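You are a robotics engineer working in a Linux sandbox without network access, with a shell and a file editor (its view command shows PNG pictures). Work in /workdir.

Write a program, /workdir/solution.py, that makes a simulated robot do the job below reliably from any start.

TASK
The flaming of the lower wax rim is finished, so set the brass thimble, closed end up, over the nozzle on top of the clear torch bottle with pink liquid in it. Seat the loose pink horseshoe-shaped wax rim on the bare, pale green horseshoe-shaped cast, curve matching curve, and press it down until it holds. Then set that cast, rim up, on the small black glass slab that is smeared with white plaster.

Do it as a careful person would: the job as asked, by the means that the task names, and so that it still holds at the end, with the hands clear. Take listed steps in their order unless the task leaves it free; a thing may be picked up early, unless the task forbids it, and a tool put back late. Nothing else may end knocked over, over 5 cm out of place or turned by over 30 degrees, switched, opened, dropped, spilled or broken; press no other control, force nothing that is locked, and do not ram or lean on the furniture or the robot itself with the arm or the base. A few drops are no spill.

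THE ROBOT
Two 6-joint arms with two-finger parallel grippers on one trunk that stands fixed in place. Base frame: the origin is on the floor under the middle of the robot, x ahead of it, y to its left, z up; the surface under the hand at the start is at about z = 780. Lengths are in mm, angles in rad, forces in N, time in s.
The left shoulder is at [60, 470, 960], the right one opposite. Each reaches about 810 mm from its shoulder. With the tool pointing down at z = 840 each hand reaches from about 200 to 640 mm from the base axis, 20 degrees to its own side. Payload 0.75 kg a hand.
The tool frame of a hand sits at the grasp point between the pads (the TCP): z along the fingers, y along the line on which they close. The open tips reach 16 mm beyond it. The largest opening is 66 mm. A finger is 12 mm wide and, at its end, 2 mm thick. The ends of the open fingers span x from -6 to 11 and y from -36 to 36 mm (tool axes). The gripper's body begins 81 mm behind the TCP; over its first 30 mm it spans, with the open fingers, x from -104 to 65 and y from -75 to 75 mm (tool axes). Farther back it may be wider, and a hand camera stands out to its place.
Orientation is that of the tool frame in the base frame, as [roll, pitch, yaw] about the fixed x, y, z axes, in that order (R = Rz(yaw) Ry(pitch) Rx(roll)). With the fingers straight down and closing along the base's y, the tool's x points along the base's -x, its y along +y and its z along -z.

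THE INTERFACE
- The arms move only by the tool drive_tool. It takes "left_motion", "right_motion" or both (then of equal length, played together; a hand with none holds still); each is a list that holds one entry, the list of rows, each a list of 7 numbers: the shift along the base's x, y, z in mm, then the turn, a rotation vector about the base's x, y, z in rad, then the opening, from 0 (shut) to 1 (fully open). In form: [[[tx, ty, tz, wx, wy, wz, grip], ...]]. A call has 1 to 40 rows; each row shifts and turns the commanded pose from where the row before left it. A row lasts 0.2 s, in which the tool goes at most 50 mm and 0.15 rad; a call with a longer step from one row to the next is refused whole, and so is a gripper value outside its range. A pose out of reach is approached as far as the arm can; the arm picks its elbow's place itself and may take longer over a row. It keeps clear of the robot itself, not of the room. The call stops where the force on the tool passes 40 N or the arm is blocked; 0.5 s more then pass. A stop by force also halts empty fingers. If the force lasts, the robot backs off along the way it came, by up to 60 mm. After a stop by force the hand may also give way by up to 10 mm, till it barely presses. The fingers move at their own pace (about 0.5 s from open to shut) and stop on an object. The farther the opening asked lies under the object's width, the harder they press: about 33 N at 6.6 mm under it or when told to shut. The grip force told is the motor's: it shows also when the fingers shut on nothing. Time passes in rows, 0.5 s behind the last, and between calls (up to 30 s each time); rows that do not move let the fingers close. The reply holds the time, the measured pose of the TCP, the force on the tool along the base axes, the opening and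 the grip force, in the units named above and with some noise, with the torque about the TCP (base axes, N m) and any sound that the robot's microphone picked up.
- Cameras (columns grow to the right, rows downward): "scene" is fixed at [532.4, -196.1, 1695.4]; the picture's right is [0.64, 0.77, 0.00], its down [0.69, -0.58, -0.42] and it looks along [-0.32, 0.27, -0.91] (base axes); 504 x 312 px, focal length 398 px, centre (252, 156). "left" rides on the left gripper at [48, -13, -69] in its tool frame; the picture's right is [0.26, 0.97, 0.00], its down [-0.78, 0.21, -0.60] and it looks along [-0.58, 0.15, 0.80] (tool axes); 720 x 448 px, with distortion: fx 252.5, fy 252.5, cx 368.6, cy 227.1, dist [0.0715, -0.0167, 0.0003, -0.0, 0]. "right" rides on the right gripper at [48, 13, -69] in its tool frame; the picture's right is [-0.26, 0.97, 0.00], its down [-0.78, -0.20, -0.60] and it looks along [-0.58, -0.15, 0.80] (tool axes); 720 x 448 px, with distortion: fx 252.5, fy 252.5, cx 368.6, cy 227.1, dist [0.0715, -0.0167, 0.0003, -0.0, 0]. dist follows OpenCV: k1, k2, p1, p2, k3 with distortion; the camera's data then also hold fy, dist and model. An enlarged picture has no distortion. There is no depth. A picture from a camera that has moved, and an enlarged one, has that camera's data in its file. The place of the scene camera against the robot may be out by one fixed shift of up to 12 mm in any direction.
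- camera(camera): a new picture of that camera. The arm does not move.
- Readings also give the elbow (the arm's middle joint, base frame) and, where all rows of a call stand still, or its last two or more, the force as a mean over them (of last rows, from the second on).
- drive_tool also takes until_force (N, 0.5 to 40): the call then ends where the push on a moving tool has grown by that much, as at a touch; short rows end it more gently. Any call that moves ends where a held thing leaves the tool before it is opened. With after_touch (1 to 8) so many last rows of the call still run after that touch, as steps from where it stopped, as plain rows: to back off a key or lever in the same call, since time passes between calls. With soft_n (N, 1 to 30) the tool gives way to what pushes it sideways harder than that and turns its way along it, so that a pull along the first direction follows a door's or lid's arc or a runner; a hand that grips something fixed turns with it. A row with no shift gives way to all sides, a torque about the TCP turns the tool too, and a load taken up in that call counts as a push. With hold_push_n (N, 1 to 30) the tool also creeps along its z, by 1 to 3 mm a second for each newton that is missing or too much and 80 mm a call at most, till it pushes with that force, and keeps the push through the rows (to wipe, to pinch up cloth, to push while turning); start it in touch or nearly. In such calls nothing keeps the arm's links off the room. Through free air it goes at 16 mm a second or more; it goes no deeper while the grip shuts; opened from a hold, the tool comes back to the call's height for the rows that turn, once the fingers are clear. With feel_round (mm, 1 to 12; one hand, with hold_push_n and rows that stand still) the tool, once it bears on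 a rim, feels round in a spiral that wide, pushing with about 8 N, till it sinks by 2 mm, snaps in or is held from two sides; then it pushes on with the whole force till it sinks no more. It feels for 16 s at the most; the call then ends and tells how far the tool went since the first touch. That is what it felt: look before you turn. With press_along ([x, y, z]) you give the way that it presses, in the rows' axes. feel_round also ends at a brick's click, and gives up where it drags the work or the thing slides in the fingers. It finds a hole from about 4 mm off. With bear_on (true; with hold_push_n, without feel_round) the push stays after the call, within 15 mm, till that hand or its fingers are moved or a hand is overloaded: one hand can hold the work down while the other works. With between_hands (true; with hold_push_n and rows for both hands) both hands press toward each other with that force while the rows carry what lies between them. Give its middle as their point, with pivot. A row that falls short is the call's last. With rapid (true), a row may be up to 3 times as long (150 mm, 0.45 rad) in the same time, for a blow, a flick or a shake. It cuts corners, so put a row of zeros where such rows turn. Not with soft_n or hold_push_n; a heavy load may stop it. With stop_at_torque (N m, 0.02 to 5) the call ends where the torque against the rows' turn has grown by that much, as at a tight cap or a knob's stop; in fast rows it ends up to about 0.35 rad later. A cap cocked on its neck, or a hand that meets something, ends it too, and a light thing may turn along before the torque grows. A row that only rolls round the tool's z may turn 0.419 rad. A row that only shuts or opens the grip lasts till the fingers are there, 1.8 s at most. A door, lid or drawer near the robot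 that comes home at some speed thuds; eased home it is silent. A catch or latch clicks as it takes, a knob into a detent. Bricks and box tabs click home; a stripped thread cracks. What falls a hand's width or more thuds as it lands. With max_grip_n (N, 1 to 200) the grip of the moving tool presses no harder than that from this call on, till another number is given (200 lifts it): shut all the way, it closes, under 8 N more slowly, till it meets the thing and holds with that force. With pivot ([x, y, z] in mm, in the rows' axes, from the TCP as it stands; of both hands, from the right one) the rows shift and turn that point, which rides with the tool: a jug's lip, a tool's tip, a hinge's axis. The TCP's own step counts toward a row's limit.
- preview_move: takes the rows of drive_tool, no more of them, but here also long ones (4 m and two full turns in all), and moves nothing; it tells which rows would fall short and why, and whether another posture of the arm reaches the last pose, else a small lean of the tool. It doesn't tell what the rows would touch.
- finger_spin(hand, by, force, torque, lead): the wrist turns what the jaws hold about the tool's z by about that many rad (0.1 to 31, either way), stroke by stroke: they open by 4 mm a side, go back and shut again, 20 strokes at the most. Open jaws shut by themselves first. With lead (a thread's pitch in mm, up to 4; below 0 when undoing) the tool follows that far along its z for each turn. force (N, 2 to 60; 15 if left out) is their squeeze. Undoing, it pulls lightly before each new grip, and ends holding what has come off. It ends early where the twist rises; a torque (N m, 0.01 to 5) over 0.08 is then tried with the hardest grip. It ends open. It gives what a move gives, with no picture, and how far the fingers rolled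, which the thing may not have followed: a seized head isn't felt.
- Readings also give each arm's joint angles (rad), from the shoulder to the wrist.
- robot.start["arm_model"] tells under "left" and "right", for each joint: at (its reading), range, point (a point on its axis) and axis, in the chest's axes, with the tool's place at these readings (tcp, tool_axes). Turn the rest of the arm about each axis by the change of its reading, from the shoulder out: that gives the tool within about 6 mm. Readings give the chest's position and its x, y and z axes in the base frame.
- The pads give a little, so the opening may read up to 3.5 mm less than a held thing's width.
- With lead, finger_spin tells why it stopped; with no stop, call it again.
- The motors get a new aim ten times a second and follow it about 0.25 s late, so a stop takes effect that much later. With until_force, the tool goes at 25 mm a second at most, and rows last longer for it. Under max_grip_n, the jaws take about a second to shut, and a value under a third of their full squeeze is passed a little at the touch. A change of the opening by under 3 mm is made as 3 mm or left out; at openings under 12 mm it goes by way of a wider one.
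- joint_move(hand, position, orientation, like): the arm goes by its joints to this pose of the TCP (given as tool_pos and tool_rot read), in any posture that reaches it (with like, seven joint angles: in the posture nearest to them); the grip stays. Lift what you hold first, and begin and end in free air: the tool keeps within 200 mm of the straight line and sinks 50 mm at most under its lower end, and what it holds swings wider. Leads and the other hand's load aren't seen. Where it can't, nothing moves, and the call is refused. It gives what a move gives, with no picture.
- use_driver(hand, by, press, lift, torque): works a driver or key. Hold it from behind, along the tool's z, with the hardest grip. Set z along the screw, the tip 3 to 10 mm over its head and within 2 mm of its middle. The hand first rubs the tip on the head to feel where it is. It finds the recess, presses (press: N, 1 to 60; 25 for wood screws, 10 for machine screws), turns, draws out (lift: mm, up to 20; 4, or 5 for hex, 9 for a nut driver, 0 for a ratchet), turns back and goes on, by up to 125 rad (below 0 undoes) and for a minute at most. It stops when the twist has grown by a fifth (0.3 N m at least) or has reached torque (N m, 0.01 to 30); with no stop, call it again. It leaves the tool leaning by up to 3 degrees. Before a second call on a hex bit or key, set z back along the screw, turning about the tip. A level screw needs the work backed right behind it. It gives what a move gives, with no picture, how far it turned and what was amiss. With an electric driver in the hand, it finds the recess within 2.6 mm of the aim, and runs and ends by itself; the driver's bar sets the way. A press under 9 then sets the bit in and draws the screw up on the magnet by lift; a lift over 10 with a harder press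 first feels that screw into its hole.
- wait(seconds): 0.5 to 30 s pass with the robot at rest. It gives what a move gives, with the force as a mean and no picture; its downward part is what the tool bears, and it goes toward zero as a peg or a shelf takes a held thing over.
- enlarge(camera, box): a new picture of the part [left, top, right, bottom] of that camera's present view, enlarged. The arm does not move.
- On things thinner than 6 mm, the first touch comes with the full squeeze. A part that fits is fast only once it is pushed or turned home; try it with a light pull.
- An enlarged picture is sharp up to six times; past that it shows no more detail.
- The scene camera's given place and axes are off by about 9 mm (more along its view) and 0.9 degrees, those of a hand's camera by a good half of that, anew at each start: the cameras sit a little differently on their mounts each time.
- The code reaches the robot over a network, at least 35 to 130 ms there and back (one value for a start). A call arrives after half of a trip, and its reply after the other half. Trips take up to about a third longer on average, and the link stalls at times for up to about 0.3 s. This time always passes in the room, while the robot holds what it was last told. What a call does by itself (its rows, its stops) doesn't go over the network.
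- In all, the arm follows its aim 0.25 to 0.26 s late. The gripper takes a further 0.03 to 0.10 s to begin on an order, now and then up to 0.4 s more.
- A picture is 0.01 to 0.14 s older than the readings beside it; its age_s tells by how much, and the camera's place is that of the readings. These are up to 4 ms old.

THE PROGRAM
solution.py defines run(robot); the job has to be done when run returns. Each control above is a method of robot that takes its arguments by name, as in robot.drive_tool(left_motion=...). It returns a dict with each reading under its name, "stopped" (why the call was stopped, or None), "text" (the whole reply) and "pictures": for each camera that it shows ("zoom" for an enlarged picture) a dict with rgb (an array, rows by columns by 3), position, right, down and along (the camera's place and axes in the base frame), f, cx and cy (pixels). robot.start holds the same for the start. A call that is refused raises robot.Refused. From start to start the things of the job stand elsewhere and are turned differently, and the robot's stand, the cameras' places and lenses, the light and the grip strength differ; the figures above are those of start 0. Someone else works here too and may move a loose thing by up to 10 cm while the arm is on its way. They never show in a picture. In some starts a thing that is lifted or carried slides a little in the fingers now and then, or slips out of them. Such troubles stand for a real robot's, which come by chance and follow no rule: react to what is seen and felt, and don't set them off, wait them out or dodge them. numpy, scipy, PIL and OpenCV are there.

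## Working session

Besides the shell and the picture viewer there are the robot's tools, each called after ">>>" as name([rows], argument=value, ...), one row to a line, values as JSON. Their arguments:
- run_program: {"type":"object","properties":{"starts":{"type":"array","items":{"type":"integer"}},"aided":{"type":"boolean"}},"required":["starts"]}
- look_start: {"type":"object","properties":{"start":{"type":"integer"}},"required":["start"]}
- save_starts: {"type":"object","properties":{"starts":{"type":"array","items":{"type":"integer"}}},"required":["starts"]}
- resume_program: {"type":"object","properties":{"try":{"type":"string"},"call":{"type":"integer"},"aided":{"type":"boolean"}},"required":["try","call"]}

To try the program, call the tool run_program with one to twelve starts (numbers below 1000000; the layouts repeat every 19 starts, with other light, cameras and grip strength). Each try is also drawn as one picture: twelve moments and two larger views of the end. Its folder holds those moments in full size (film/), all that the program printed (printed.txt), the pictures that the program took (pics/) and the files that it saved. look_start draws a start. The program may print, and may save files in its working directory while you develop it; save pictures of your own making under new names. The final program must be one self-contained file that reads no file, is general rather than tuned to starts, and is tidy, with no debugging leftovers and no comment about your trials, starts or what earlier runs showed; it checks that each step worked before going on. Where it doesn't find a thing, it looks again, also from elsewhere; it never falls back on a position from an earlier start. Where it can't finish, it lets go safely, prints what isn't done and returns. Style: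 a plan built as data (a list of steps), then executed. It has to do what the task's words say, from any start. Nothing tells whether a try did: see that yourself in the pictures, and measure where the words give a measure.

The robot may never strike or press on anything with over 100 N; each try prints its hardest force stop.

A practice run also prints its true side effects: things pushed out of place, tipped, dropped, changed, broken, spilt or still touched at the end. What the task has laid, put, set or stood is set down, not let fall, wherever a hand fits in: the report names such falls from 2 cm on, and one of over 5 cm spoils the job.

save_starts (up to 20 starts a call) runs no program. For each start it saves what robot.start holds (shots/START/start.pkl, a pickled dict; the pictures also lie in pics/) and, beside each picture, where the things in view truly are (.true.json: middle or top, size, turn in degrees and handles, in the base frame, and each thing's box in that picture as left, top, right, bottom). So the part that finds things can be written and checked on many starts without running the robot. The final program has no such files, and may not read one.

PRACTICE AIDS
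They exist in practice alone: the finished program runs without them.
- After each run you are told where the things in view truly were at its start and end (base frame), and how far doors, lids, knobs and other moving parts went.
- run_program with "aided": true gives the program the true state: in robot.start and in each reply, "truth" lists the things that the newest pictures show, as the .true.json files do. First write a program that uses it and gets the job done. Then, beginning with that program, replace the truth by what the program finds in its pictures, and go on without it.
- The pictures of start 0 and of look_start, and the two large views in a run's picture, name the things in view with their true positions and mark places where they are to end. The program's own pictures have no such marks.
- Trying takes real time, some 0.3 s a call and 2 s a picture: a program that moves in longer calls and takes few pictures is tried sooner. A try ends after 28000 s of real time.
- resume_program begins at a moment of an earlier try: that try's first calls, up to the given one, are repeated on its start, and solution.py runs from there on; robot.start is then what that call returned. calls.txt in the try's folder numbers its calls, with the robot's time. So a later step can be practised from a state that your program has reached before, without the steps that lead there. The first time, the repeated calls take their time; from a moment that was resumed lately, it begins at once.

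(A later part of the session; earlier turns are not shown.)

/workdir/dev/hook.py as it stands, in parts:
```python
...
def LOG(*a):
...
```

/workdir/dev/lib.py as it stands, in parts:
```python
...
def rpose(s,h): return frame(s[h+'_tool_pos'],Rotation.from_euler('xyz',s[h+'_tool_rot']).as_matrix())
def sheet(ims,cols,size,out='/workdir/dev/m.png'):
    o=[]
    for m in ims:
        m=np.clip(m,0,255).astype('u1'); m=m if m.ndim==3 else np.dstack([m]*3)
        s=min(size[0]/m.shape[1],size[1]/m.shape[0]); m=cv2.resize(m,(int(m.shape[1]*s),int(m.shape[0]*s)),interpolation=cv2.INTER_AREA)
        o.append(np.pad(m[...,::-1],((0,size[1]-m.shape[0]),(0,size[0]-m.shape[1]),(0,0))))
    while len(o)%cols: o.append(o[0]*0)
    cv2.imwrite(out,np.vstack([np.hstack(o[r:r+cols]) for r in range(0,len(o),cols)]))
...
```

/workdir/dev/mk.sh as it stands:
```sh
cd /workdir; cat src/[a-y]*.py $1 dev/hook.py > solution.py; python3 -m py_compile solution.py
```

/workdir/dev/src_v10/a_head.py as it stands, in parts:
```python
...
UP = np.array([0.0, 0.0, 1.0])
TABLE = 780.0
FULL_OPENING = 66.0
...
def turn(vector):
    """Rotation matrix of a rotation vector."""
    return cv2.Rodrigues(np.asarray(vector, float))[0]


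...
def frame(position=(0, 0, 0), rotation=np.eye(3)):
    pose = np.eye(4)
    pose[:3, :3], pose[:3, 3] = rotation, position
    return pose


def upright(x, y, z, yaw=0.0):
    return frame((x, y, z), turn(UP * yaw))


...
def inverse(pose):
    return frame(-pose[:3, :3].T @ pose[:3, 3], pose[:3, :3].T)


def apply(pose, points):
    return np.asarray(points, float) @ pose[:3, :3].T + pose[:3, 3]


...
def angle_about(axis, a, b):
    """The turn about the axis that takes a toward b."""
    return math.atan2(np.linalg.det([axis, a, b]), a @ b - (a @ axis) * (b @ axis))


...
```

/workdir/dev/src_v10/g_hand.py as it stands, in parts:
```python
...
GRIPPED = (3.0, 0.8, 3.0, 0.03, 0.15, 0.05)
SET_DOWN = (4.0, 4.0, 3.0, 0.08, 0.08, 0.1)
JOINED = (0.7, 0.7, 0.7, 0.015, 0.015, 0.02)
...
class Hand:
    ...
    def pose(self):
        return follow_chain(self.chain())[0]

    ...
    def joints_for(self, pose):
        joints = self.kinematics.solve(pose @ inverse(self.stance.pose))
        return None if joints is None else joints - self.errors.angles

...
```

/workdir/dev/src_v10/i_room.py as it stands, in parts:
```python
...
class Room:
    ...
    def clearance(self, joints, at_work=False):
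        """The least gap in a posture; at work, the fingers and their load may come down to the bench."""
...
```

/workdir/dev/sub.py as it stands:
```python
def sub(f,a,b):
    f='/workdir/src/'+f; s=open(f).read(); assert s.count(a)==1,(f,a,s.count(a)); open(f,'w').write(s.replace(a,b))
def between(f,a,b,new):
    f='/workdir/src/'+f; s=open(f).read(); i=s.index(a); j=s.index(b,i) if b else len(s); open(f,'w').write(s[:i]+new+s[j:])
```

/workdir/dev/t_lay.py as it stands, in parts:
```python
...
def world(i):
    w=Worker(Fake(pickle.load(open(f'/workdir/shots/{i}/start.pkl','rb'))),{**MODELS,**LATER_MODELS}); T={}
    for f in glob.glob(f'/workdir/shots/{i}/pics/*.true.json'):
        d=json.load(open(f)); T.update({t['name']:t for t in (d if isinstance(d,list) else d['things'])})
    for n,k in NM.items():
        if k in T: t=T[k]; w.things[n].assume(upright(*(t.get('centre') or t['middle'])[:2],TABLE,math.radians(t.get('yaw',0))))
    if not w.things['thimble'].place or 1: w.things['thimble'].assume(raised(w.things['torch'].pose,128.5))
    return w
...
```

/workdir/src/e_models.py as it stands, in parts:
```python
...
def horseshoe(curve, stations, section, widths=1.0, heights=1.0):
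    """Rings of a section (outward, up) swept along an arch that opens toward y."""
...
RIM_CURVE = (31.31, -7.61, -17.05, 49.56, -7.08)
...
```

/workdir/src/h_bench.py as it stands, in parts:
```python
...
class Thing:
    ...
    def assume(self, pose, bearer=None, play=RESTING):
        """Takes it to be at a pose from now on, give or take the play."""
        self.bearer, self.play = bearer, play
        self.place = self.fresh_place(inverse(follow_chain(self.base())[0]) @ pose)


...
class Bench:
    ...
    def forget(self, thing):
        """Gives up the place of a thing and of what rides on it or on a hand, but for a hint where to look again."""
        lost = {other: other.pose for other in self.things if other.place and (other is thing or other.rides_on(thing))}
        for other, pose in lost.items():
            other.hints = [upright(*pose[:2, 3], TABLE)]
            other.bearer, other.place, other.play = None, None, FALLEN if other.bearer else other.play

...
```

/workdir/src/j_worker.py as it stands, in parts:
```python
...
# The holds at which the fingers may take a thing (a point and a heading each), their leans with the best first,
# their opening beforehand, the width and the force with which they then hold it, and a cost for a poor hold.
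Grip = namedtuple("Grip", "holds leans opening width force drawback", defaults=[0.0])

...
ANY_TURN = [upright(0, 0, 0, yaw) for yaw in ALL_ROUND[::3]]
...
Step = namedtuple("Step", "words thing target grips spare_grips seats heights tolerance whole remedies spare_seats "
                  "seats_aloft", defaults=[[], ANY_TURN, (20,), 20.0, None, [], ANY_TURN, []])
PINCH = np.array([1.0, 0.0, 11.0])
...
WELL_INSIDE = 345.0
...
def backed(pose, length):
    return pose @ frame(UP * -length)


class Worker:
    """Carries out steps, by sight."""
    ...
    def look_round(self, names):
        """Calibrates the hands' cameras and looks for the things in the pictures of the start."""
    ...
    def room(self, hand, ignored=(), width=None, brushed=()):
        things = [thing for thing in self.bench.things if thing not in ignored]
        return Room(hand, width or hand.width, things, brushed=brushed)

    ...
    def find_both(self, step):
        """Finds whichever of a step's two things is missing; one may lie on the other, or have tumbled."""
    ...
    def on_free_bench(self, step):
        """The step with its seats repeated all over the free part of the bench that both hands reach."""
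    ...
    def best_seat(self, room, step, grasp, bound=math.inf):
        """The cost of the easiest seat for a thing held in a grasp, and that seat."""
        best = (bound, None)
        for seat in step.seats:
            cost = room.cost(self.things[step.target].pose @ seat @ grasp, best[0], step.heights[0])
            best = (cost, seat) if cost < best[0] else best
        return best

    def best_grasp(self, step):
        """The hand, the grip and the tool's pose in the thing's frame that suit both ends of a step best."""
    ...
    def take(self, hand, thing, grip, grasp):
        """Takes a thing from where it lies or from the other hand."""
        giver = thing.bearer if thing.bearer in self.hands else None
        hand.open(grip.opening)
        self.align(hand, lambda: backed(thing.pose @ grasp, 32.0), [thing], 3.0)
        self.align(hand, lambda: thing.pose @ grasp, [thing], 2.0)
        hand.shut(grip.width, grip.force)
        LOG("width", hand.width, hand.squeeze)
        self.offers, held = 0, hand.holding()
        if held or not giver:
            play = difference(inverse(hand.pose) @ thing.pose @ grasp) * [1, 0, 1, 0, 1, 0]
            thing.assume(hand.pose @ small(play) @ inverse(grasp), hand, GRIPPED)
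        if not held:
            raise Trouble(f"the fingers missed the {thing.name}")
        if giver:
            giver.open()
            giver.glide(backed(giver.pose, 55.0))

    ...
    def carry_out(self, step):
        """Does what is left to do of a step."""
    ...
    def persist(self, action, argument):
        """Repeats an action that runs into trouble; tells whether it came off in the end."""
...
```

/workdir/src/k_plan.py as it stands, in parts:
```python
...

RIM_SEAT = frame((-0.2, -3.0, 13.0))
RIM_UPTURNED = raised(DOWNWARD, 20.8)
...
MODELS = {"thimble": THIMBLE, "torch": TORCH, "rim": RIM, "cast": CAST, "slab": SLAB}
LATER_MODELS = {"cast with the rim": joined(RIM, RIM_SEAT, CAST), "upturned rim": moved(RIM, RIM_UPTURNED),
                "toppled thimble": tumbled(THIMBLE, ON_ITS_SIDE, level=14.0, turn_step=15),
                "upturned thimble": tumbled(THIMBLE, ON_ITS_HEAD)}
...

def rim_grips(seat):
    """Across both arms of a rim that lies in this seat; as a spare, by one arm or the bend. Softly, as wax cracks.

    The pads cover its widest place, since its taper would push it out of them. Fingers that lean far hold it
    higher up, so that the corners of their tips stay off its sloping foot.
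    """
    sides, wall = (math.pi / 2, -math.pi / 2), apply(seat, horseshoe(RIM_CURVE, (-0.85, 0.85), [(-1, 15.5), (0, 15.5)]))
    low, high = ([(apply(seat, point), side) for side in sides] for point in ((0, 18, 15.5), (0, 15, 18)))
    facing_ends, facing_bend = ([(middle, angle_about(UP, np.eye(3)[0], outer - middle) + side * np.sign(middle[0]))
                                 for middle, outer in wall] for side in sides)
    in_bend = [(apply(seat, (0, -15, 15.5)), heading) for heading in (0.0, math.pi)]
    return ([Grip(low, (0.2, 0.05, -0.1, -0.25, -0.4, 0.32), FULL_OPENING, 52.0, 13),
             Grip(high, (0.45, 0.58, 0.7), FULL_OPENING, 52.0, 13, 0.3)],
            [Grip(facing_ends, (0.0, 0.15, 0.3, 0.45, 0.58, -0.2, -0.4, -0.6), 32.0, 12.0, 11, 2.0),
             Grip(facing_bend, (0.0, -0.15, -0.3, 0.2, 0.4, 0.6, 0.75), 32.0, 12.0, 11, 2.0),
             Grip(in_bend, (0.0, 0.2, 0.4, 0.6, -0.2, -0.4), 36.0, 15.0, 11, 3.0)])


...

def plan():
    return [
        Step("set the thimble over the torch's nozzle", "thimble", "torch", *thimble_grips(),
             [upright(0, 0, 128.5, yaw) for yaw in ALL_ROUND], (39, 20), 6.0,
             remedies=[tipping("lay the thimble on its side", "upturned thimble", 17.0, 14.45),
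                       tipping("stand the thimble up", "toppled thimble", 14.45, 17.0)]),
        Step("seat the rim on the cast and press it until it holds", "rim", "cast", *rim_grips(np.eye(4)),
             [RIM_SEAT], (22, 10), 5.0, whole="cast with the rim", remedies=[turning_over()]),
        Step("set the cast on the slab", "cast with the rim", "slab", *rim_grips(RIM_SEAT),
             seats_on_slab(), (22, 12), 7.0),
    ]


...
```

```bash
cd /workdir/dev; cat > /tmp/e.py <<'E'
import sys; sys.path.insert(0,'/workdir/dev')
from sub import *
between('k_plan.py','def rim_grips(seat):','def plan():','''def arm_holds(seat, station, outward, height):
    """Holds on either arm of a rim in this seat: those that face its ends, and those that face its bend."""
    wall = apply(seat, horseshoe(RIM_CURVE, (-station, station), [(outward, height), (outward + 1, height)]))
    return [[(middle, angle_about(UP, np.eye(3)[0], outer - middle) + side * np.sign(middle[0]))
             for middle, outer in wall] for side in SIDES]


def rim_grips(seat):
    """Across both arms of a rim that lies in this seat; as a spare, by one arm or the bend. Softly, as wax cracks.

    The pads cover its widest place, since its taper would push it out of them. Fingers that lean far hold it
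    higher up, so that the corners of their tips stay off its sloping foot.
    """
    low, high = ([(apply(seat, point), side) for side in SIDES] for point in ((0, 18, 15.5), (0, 15, 18)))
    facing_ends, facing_bend = arm_holds(seat, 0.85, -1.0, 15.5)
    in_bend = [(apply(seat, (0, -15, 15.5)), heading) for heading in (0.0, math.pi)]
    return ([Grip(low, (0.2, 0.05, -0.1, -0.25, -0.4, 0.32), FULL_OPENING, 52.0, 13),
             Grip(high, (0.45, 0.58, 0.7), FULL_OPENING, 52.0, 13, 0.3)],
            [Grip(facing_ends, (0.0, 0.15, 0.3, 0.45, 0.58, -0.2, -0.4, -0.6), 32.0, 12.0, 11, 2.0),
             Grip(facing_bend, (0.0, -0.15, -0.3, 0.2, 0.4, 0.6, 0.75), 32.0, 12.0, 11, 2.0),
             Grip(in_bend, (0.0, 0.2, 0.4, 0.6, -0.2, -0.4), 36.0, 15.0, 11, 3.0)])


def turning_over():
    """The step in which one hand holds the upturned rim out on edge, and the other takes it by its top.

    The first hand reaches well past the rim's flaring foot, on which it would have no grip.
    """
    past_foot, by_top = (sum(arm_holds(np.eye(4), *place), []) for place in ((0.75, 0.0, 9.0), (0.8, -1.0, 6.0)))
    giver = Grip(past_foot, (0.0, 0.2, -0.2, 0.4, -0.4), 34.0, 12.0, 11, play=TWISTED)
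    taker = Grip(by_top, math.pi + np.array([0.0, 0.25, -0.25]), 34.0, 12.0, 11)
    aloft = [frame((WELL_INSIDE + 40, 0, 230), turn([side, 0, 0])) @ each for side in SIDES for each in ANY_TURN[::4]]
    return Step("turn the rim over", "upturned rim", "bench", [taker], [giver],
                [each @ RIM_UPTURNED for each in ANY_TURN], seats_aloft=aloft)


''')
sub('k_plan.py','RIM_SEAT = frame','SIDES = (math.pi / 2, -math.pi / 2)\nRIM_SEAT = frame')
sub('j_worker.py','''# their opening beforehand, the width and the force with which they then hold it, and a cost for a poor hold.
Grip = namedtuple("Grip", "holds leans opening width force drawback", defaults=[0.0])''','''# their opening beforehand, the width and the force with which they then hold it, a cost for a poor hold, and
# how far the thing may shift in it.
Grip = namedtuple("Grip", "holds leans opening width force drawback play", defaults=[0.0, GRIPPED])''')
sub('j_worker.py','inverse(grasp), hand, GRIPPED)','inverse(grasp), hand, grip.play)')
sub('g_hand.py','SET_DOWN =','TWISTED = (4.0, 4.0, 4.0, 0.2, 0.2, 0.2)\nSET_DOWN =')
E
python3 /tmp/e.py; cat > flip.py <<'E'


# dev only: lays the rim upside down and lets the program go on from there
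def run(robot):
    steps, w = plan(), Worker(robot, {**MODELS, **LATER_MODELS})
    w.look_round(MODELS); rim = w.things['rim']; t = turning_over()
    w.persist(w.advance, steps[:1])
    back = t._replace(thing='rim', spare_grips=rim_grips(np.eye(4))[1][:2], grips=[t.grips[0]._replace(holds=sum(arm_holds(np.eye(4), .75, 0, 11.8), []), play=TWISTED)])
    try: w.find_both(back); w.carry_out(w.on_free_bench(back)); print('laid upside down')
    except Trouble as e: print('harness:', e)
    LOG('TEXT', 'FLIPPED')
    if rim.bearer not in w.hands: w.bench.forget(rim)
    print(w.persist(w.advance, steps))
E
bash mk.sh dev/flip.py; cat > t_pass.py <<'E'
from t_lay import *
rng=np.random.default_rng(0)
for lay in range(19):
  o=[]
  for k in range(3):
    w=world(lay); u=w.things['upturned rim']; a,b=w.things['rim'].pose[:2,3],w.things['cast'].pose[:2,3]; w.things['rim'].place=None
    u.assume(upright(*(a+(b-a)*.2*k),TABLE,rng.uniform(0,6.3))); st=w.on_free_bench(turning_over())
    offer=Step('',st.thing,'bench',st.spare_grips,seats=st.seats_aloft)
    h,g,gr=w.best_grasp(offer)
    if h is None: o.append('NO GIVER'); continue
    c,seat=w.best_seat(w.room(h,[u]),offer,gr); P=w.things['bench'].pose@seat; h.joints=h.joints_for(P@gr); u.assume(P,h,GRIPPED)
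    st=st._replace(grips=[g._replace(holds=[x for x in g.holds if math.dist(x[0],apply(gr,PINCH))>30]) for g in st.grips])
    h2,g,gr2=w.best_grasp(st)
    o.append(f'{h.side[0]} {c:.1f} gap {w.room(h).clearance(h.joints):.0f} '+(f'{min(w.room(h2,[u]).clearance(h2.joints_for(backed(P@gr2,d))) for d in (0,70)):.0f}' if h2 else 'NO TAKER'))
  print(lay,' | '.join(o))
E
OMP_NUM_THREADS=1 python3 t_pass.py
```

```text
[[102, 78], [-78, -102], [0, -180]]
0 l 0.9 gap 87 22 | l 0.8 gap 90 52 | l 0.9 gap 87 22
1 l 1.2 gap 62 100 | l 0.8 gap 70 100 | l 1.0 gap 75 100
2 l 0.9 gap 100 30 | l 0.8 gap 100 8 | l 1.4 gap 100 23
3 l 0.8 gap 43 73 | l 0.9 gap 31 44 | l 1.2 gap 43 73
4 l 0.8 gap 69 43 | l 1.2 gap 67 43 | l 1.4 gap 63 26
5 l 0.8 gap 86 48 | l 0.9 gap 81 21 | l 0.8 gap 86 48
6 r 0.8 gap 49 100 | r 0.8 gap 49 100 | l 0.9 gap 100 29
7 l 0.8 gap 37 62 | l 0.9 gap 32 30 | l 1.2 gap 37 62
8 l 0.9 gap 100 -2 | l 0.9 gap 100 -2 | l 1.4 gap 100 -2
9 l 1.2 gap 100 50 | l 1.2 gap 100 50 | l 0.8 gap 100 50
10 r 0.8 gap 71 100 | l 1.2 gap 100 60 | l 0.9 gap 100 28
11 l 0.9 gap 100 13 | r 0.8 gap 35 100 | l 1.0 gap 100 30
12 l 1.1 gap 54 24 | l 1.4 gap 52 27 | l 0.8 gap 55 36
13 r 0.8 gap 37 94 | l 1.5 gap 78 NO TAKER | l 1.3 gap 80 NO TAKER
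14 l 0.9 gap 100 32 | l 0.9 gap 100 32 | l 1.0 gap 100 46
15 l 0.8 gap 68 29 | l 0.8 gap 68 29 | l 1.4 gap 66 26
16 l 0.8 gap 100 49 | r 0.9 gap 50 100 | r 0.9 gap 50 100
17 r 1.0 gap 45 100 | r 0.9 gap 49 55 | NO GIVER
18 l 0.9 gap 100 37 | l 1.2 gap 100 30 | l 1.2 gap 100 30
```

```bash
cd /workdir/dev; sed -i 's/WELL_INSIDE + 40, 0, 230/WELL_INSIDE + 40, 0, 300/' ../src/k_plan.py; OMP_NUM_THREADS=1 python3 t_pass.py | grep -E "NO|^(8|13|2) "; bash mk.sh dev/flip.py
```

```text
2 l 0.8 gap 100 51 | l 0.6 gap 100 61 | l 0.8 gap 100 72
8 l 0.7 gap 100 100 | r 0.7 gap 90 100 | r 0.7 gap 75 100
13 l 0.7 gap 100 38 | l 1.3 gap 100 27 | l 1.2 gap 100 38
15 l 0.6 gap 100 78 | r 0.7 gap 100 NO TAKER | l 1.1 gap 100 80
17 r 0.7 gap 99 100 | r 0.8 gap 95 100 | NO GIVER
```

>>> run_program(starts=[17,10,8,13,1])

```text
start 17: the program ran to its end; ended at 407 s after 276 calls; force stops 3, the hardest at 40 N; side effects: none; picture: runs/050_start17/film.png
truly, at the start (base frame, mm): tall snuffing thimble middle [267.0, -206.0, 797.0], turned -113.0 degrees; torch head middle [467.0, -126.0, 916.0], turned -41.0 degrees; lower jaw cast middle [326.0, 81.0, 791.0], turned -128.0 degrees; mixing slab middle [508.0, 73.0, 782.0], turned 105.0 degrees; lower wax rim middle [344.0, -30.0, 790.0], turned -90.0 degrees; alcohol torch middle [467.0, -126.0, 843.0], turned -41.0 degrees; plaster lump middle [475.0, 99.0, 789.0], turned 108.0 degrees; hot rim plate middle [570.0, -184.0, 789.0], turned -87.0 degrees
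truly, at the end (base frame, mm): tall snuffing thimble middle [466.0, -127.0, 926.0], turned 161.0 degrees; torch head middle [467.0, -126.0, 916.0], turned -41.0 degrees; lower jaw cast middle [522.0, 52.0, 796.0], turned 46.0 degrees; mixing slab middle [508.0, 73.0, 782.0], turned 105.0 degrees; alcohol torch middle [467.0, -126.0, 843.0], turned -41.0 degrees; sponge middle [555.0, -400.0, 796.0]; plaster lump middle [475.0, 99.0, 789.0], turned 108.0 degrees
truly, parts that move: curing box door turns from 0 (shut) to 115 (open) degrees: 0 at the start, 0 to 0 on the way, 0 at the end; tooth box lid turns from 0 (shut) to 170 (open) degrees: -0 at the start, -0 to -0 on the way, -0 at the end; tooth box lid turns from 0 (shut) to 170 (open) degrees: -0 at the start, -0 to -0 on the way, -0 at the end; tooth box lid turns from 0 (shut) to 170 (open) degrees: -0 at the start, -0 to -0 on the way, -0 at the end; tooth box lid turns from 0 (shut) to 170 (open) degrees: -0 at the start, -0 to -0 on the way, -0 at the end; tooth box lid turns from 0 (shut) to 170 (open) degrees: -0 at the start, -0 to -0 on the way, -0 at the end; tooth box lid turns from 0 (shut) to 170 (open) degrees: -0 at the start, -0 to -0 on the way, -0 at the end; tooth box lid turns from 0 (shut) to 170 (open) degrees: -0 at the start, -0 to -0 on the way, -0 at the end
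laid upside down
the rim had tumbled
the rim does not hold on the cast
the rim does not hold on the cast
the rim has to be taken anew
the left hand has lost its hold
stopped in row 10 (left hand): the force on the tool passed its limit at 40 N (the readings are from after the stop); the commanded pose is now the measured one
stopped in row 3 (left hand): the held thing left the tool; the commanded pose is now the measured one
True

start 10: the program ran to its end; ended at 267 s after 172 calls; force stops 0; side effects: none; picture: runs/050_start10/film.png
truly, at the start (base frame, mm): tall snuffing thimble middle [372.0, -84.0, 797.0], turned 132.0 degrees; torch head middle [401.0, -193.0, 916.0], turned 62.0 degrees; lower jaw cast middle [318.0, 251.0, 791.0], turned -13.0 degrees; mixing slab middle [469.0, 158.0, 782.0], turned 137.0 degrees; plaster lump middle [427.0, 163.0, 789.0], turned 140.0 degrees; lower wax rim middle [344.0, 20.0, 790.0], turned -90.0 degrees; alcohol torch middle [401.0, -193.0, 843.0], turned 62.0 degrees; hot rim plate middle [570.0, -134.0, 789.0], turned -87.0 degrees
truly, at the end (base frame, mm): tall snuffing thimble middle [402.0, -194.0, 926.0], turned -128.0 degrees; torch head middle [401.0, -193.0, 916.0], turned 62.0 degrees; lower jaw cast middle [497.0, 149.0, 796.0], turned 62.0 degrees; mixing slab middle [469.0, 158.0, 782.0], turned 137.0 degrees; alcohol torch middle [401.0, -193.0, 843.0], turned 62.0 degrees; plaster lump middle [427.0, 163.0, 789.0], turned 140.0 degrees; lower wax rim middle [501.0, 147.0, 809.0], turned 62.0 degrees; sponge middle [555.0, -350.0, 796.0]
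truly, parts that move: tooth box lid turns from 0 (shut) to 170 (open) degrees: -0 at the start, -0 to -0 on the way, -0 at the end; tooth box lid turns from 0 (shut) to 170 (open) degrees: -0 at the start, -0 to -0 on the way, -0 at the end; curing box door turns from 0 (shut) to 115 (open) degrees: 0 at the start, 0 to 0 on the way, 0 at the end; tooth box lid turns from 0 (shut) to 170 (open) degrees: -0 at the start, -0 to -0 on the way, -0 at the end; start button slides from 0 (shut) to 3 (open) mm: -0 at the start, -0 to -0 on the way, -0 at the end; dial turns from 0 (shut) to 355 (open) degrees: 0 at the start, 0 to 0 on the way, 0 at the end; top drawer slides from 0 (shut) to 320 (open) mm: 0 at the start, 0 to 0 on the way, 0 at the end; tooth box lid turns from 0 (shut) to 170 (open) degrees: -0 at the start, -0 to -0 on the way, -0 at the end
laid upside down
the rim had tumbled
True

start 8: the program ran to its end; ended at 336 s after 228 calls; force stops 0; side effects: none; picture: runs/050_start8/film.png
truly, at the start (base frame, mm): tall snuffing thimble middle [340.0, -263.0, 797.0], turned 153.0 degrees; torch head middle [406.0, -211.0, 916.0], turned 79.0 degrees; lower jaw cast middle [302.0, 124.0, 791.0], turned 140.0 degrees; mixing slab middle [496.0, 133.0, 782.0], turned -96.0 degrees; alcohol torch middle [406.0, -211.0, 843.0], turned 79.0 degrees; lower wax rim middle [344.0, -30.0, 790.0], turned -90.0 degrees; hot rim plate middle [570.0, -184.0, 789.0], turned -87.0 degrees; plaster lump middle [518.0, 96.0, 789.0], turned -93.0 degrees; sponge middle [555.0, -400.0, 796.0]
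truly, at the end (base frame, mm): tall snuffing thimble middle [407.0, -210.0, 926.0], turned 90.0 degrees; torch head middle [406.0, -211.0, 916.0], turned 79.0 degrees; lower jaw cast middle [486.0, 163.0, 796.0], turned -126.0 degrees; mixing slab middle [496.0, 133.0, 782.0], turned -96.0 degrees; alcohol torch middle [406.0, -211.0, 843.0], turned 79.0 degrees; lower wax rim middle [482.0, 166.0, 809.0], turned -125.0 degrees; sponge middle [555.0, -400.0, 796.0]
truly, parts that move: curing box door turns from 0 (shut) to 115 (open) degrees: 0 at the start, 0 to 0 on the way, 0 at the end; start button slides from 0 (shut) to 3 (open) mm: -0 at the start, -0 to -0 on the way, -0 at the end; tooth box lid turns from 0 (shut) to 170 (open) degrees: -0 at the start, -0 to -0 on the way, -0 at the end; tooth box lid turns from 0 (shut) to 170 (open) degrees: -0 at the start, -0 to -0 on the way, -0 at the end; dial turns from 0 (shut) to 355 (open) degrees: 0 at the start, 0 to 0 on the way, 0 at the end; tooth box lid turns from 0 (shut) to 170 (open) degrees: -0 at the start, -0 to -0 on the way, -0 at the end; tooth box lid turns from 0 (shut) to 170 (open) degrees: -0 at the start, -0 to -0 on the way, -0 at the end; pliers handle turns from 0 (shut) to -22 (open) degrees: 0 at the start, 0 to 0 on the way, 0 at the end
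laid upside down
the rim had tumbled
stopped in row 3 (left hand): the held thing left the tool; the commanded pose is now the measured one
stopped in row 14 (left hand): the held thing left the tool; the commanded pose is now the measured one
the left hand has lost its hold
True

start 13: the program ran to its end; ended at 410 s after 271 calls; force stops 0; side effects: none; picture: runs/050_start13/film.png
truly, at the start (base frame, mm): tall snuffing thimble middle [322.0, -180.0, 797.0], turned 17.0 degrees; torch head middle [377.0, -87.0, 916.0], turned -92.0 degrees; lower jaw cast middle [330.0, 115.0, 791.0], turned -54.0 degrees; mixing slab middle [469.0, 171.0, 782.0], turned -160.0 degrees; alcohol torch middle [377.0, -87.0, 843.0], turned -92.0 degrees; plaster lump middle [446.0, 136.0, 789.0], turned -157.0 degrees; lower wax rim middle [344.0, 20.0, 790.0], turned -90.0 degrees; hot rim plate middle [570.0, -134.0, 789.0], turned -87.0 degrees
truly, at the end (base frame, mm): tall snuffing thimble middle [377.0, -88.0, 926.0], turned -32.0 degrees; torch head middle [377.0, -87.0, 916.0], turned -92.0 degrees; lower jaw cast middle [478.0, 189.0, 796.0], turned -100.0 degrees; mixing slab middle [469.0, 171.0, 782.0], turned -160.0 degrees; alcohol torch middle [377.0, -87.0, 843.0], turned -92.0 degrees; lower wax rim middle [473.0, 190.0, 809.0], turned -100.0 degrees; plaster lump middle [446.0, 136.0, 789.0], turned -157.0 degrees; sponge middle [555.0, -350.0, 796.0]
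truly, parts that move: curing box door turns from 0 (shut) to 115 (open) degrees: 0 at the start, 0 to 0 on the way, 0 at the end; tooth box lid turns from 0 (shut) to 170 (open) degrees: -0 at the start, -0 to -0 on the way, -0 at the end; tooth box lid turns from 0 (shut) to 170 (open) degrees: -0 at the start, -0 to -0 on the way, -0 at the end; tooth box lid turns from 0 (shut) to 170 (open) degrees: -0 at the start, -0 to -0 on the way, -0 at the end; rag wheel turns from 0 (shut) to 360 (open) degrees: 0 at the start, 0 to 0 on the way, 0 at the end; start button slides from 0 (shut) to 3 (open) mm: -0 at the start, -0 to -0 on the way, -0 at the end; pliers handle turns from 0 (shut) to -22 (open) degrees: 0 at the start, 0 to 0 on the way, 0 at the end; tooth box lid turns from 0 (shut) to 170 (open) degrees: -0 at the start, -0 to -0 on the way, -0 at the end
laid upside down
the rim had tumbled
the rim is not where it was
the rim does not hold on the cast
the rim does not hold on the cast
the rim has to be taken anew
True

start 1: the program ran to its end; ended at 247 s after 177 calls; force stops 0; side effects: none; picture: runs/050_start1/film.png
truly, at the start (base frame, mm): tall snuffing thimble middle [406.0, -63.0, 797.0], turned 179.0 degrees; torch head middle [523.0, 46.0, 916.0], turned 26.0 degrees; lower jaw cast middle [321.0, 214.0, 791.0], turned 102.0 degrees; mixing slab middle [527.0, 168.0, 782.0], turned -154.0 degrees; lower wax rim middle [394.0, 70.0, 790.0], turned -90.0 degrees; alcohol torch middle [523.0, 46.0, 843.0], turned 26.0 degrees; plaster lump middle [507.0, 130.0, 789.0], turned -151.0 degrees; hot rim plate middle [620.0, -84.0, 789.0], turned -87.0 degrees
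truly, at the end (base frame, mm): tall snuffing thimble middle [521.0, 43.0, 926.0], turned 175.0 degrees; torch head middle [523.0, 46.0, 916.0], turned 26.0 degrees; lower jaw cast middle [556.0, 178.0, 796.0], turned 56.0 degrees; mixing slab middle [527.0, 168.0, 782.0], turned -154.0 degrees; plaster lump middle [507.0, 130.0, 789.0], turned -151.0 degrees; lower wax rim middle [560.0, 175.0, 809.0], turned 56.0 degrees
truly, parts that move: top drawer slides from 0 (shut) to 320 (open) mm: 0 at the start, 0 to 0 on the way, 0 at the end; curing box door turns from 0 (shut) to 115 (open) degrees: 0 at the start, 0 to 0 on the way, 0 at the end; tooth box lid turns from 0 (shut) to 170 (open) degrees: -0 at the start, -0 to -0 on the way, -0 at the end; tooth box lid turns from 0 (shut) to 170 (open) degrees: -0 at the start, -0 to -0 on the way, -0 at the end; tooth box lid turns from 0 (shut) to 170 (open) degrees: -0 at the start, -0 to -0 on the way, -0 at the end; tooth box lid turns from 0 (shut) to 170 (open) degrees: -0 at the start, -0 to -0 on the way, -0 at the end; tooth box lid turns from 0 (shut) to 170 (open) degrees: -0 at the start, -0 to -0 on the way, -0 at the end; pliers handle turns from 0 (shut) to -22 (open) degrees: 0 at the start, 0 to 0 on the way, 0 at the end
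laid upside down
the rim had tumbled
True
```

```bash
cd /workdir; wc -l src/*; ls runs | tail -20; python3 dev/sum.py 050 2>&1 | head -80
```

```text
  100 src/a_head.py
   63 src/b_arm.py
  106 src/d_vision.py
  246 src/e_models.py
  111 src/f_survey.py
  193 src/g_hand.py
  238 src/h_bench.py
  103 src/i_room.py
  447 src/j_worker.py
  108 src/k_plan.py
 1715 total
045_start304
045_start305
045_start306
045_start307
045_start308
045_start309
045_start310
045_start311
046_start10
046_start17
047_start10
047_start17
048_start10
048_start17
049_start10
050_start1
050_start10
050_start13
050_start17
050_start8
050_start1 [1]v003 thimble merit 0.59; [2]v006 torch merit 0.65; [15]route-0.54; [52]v040 rim sur 10; [63]v043 rim sur 10; [75] TEXT FLIPPED; [80]v050 rej upturned rim left 0.00; [80]v051 rej upturned rim scene 0.42; [94]v057 upturned rim sur 9; [96]v058 upturned rim sur 5; [119] T: the rim had tumbled; [124]v068 rej upturned rim right 0.00; [124]v069 rej upturned rim scene 0.52; [136]route-0.10; [143] SNAP
050_start8 [58]v040 rim merit 0.57; [58]route-0.92; [61]v041 rim sur 19; [69] TEXT FLIPPED; [74]v046 rej upturned rim right 0.00; [74]v047 rej upturned rim scene 0.40; [88]v053 upturned rim sur 13; [111] T: the rim had tumbled; [116]v063 rej rim left 0.00; [116]v064 rej rim scene 0.58; [133]v071 rim sur 6; [142] SNAP; [161] STOP stopped in row 3 (left hand): the held thing left the tool; the commanded pose is now the measured ; [161] T: stopped in row 3 (left hand): the held thing left the tool; the commanded pose is now the measured on; [162] STOP stopped in row 1 (left hand): the held thing left the tool; the commanded pose is now the measured ; [168]v093 rej cast with the rim right 0.14; [168]v094 rej cast with the rim scene 0.51; [177]route-0.65; [178] STOP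 stopped in row 14 (left hand): the held thing left the tool; the commanded pose is now the measured; [178] T: stopped in row 14 (left hand): the held thing left the tool; the commanded pose is now the measured o; [191]v100 cast with the rim merit 0.65; [200] STOP stopped in row 1 (left hand): the held thing left the tool; the commanded pose is now the measured ; [200] T: the left hand has lost its hold; [206]v105 rej cast with the rim right 0.02; [206]v106 rej cast with the rim scene 0.43
050_start10 [3]v008 rim merit 0.67; [17]route-0.50; [50]v038 rim sur 8; [58]route-0.49; [61]v041 rim sur 8; [69] TEXT FLIPPED; [74]v046 rej upturned rim left 0.00; [74]v047 rej upturned rim scene 0.62; [90]v053 upturned rim sur 7; [113] T: the rim had tumbled; [118]v063 rej upturned rim right 0.00; [118]v064 rej upturned rim scene 0.65; [130]route-0.73; [139] SNAP
050_start13 [3]v009 rim merit 0.65; [4]v012 cast merit 0.65; [60]route-0.69; [61]route-0.12; [73] TEXT FLIPPED; [78]v049 rej upturned rim left 0.00; [78]v050 rej upturned rim scene 0.39; [116] T: the rim had tumbled; [121]v066 rej upturned rim left 0.06; [121]v067 rej upturned rim scene 0.47; [123]v068 rej rim right 0.11; [123] T: the rim is not where it was; [128]v070 rej upturned rim left 0.00; [128]v071 rej upturned rim right 0.00; [155]v085 rim sur 16; press9; press13; press17; press21; press25; [163]v087 rej rim left 0.21; [163]v088 cast sur 9; [165]v089 rej rim left 0.21; [165]v090 rej cast left 0.08; [165] T: the rim does not hold on the cast; [167]v091 rej rim left 0.27; [169]v093 rej rim left 0.21; [171]v095 rej rim left 0.27; [174]v097 rej rim left 0.18; press9; press13; press17; press21; press25; [182]v099 rej rim left 0.14; [182]v100 cast sur 6; [184]v101 rej rim left 0.34; [184]v102 rej cast left 0.13; [184] T: the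 rim does not hold on the cast; [186]v103 rim sur 71; [194]v106 rim sur 5; [194] T: the rim has to be taken anew; relay; [236] SNAP; [256]route-0.10
050_start17 [3]v008 rim merit 0.47; [15]route-0.05; [40]v034 rim sur 5; [47]v037 rim sur 7; [58]v040 rim sur 7; [66] TEXT FLIPPED; [71]v045 rej upturned rim left 0.00; [71]v046 rej upturned rim scene 0.63; [84]route-0.31; [98]route-0.99; [109] T: the rim had tumbled; [114]v063 rej rim right 0.00; [114]v064 rim merit 0.45; [138]v077 rim sur 20; press9; press13; press17; press21; [144] STOP stopped in row 5 (left hand): the force on the tool passed its limit at 40 N (the readings are from; [145]v079 rim sur 34; [147]v082 rej cast left 0.19; [147] T: the rim does not hold on the cast; press9; press13; press17; [161] STOP stopped in row 4 (left hand): the force on the tool passed its limit at 40 N (the readings are from; [164]v094 rej cast left 0.24; [164] T: the rim does not hold on the cast; [166]v095 rim sur 86; [168]v096 rim sur 12; [178]v100 rim sur 5; [178] T: the rim has to be taken anew; [189] STOP stopped in row 1 (left hand): the held thing left the tool; the commanded pose is now the measured ; [189] T: the left hand has lost its hold; [195]v106 rej rim right 0.00; [195]v107 rej rim scene 0.45; [210]v113 rim sur 15; [212]v115 rim sur 6; [219] SNAP; [231] STOP stopped in row 10 (left hand): the force on the tool passed its limit at 40 N (the readings are fro; [231] T: stopped in row 10 (left hand): the force on the tool passed its limit at 40 N (the readings are from ; [243] STOP stopped in row 3 (left hand): the held thing left the tool; the commanded pose is now the measured ; [243] T: stopped in row 3 (left hand): the held thing left the tool; the commanded pose is now the measured on; [249]v137 rej cast with the rim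 right 0.00; [249]v138 rej cast with the rim scene 0.39
```

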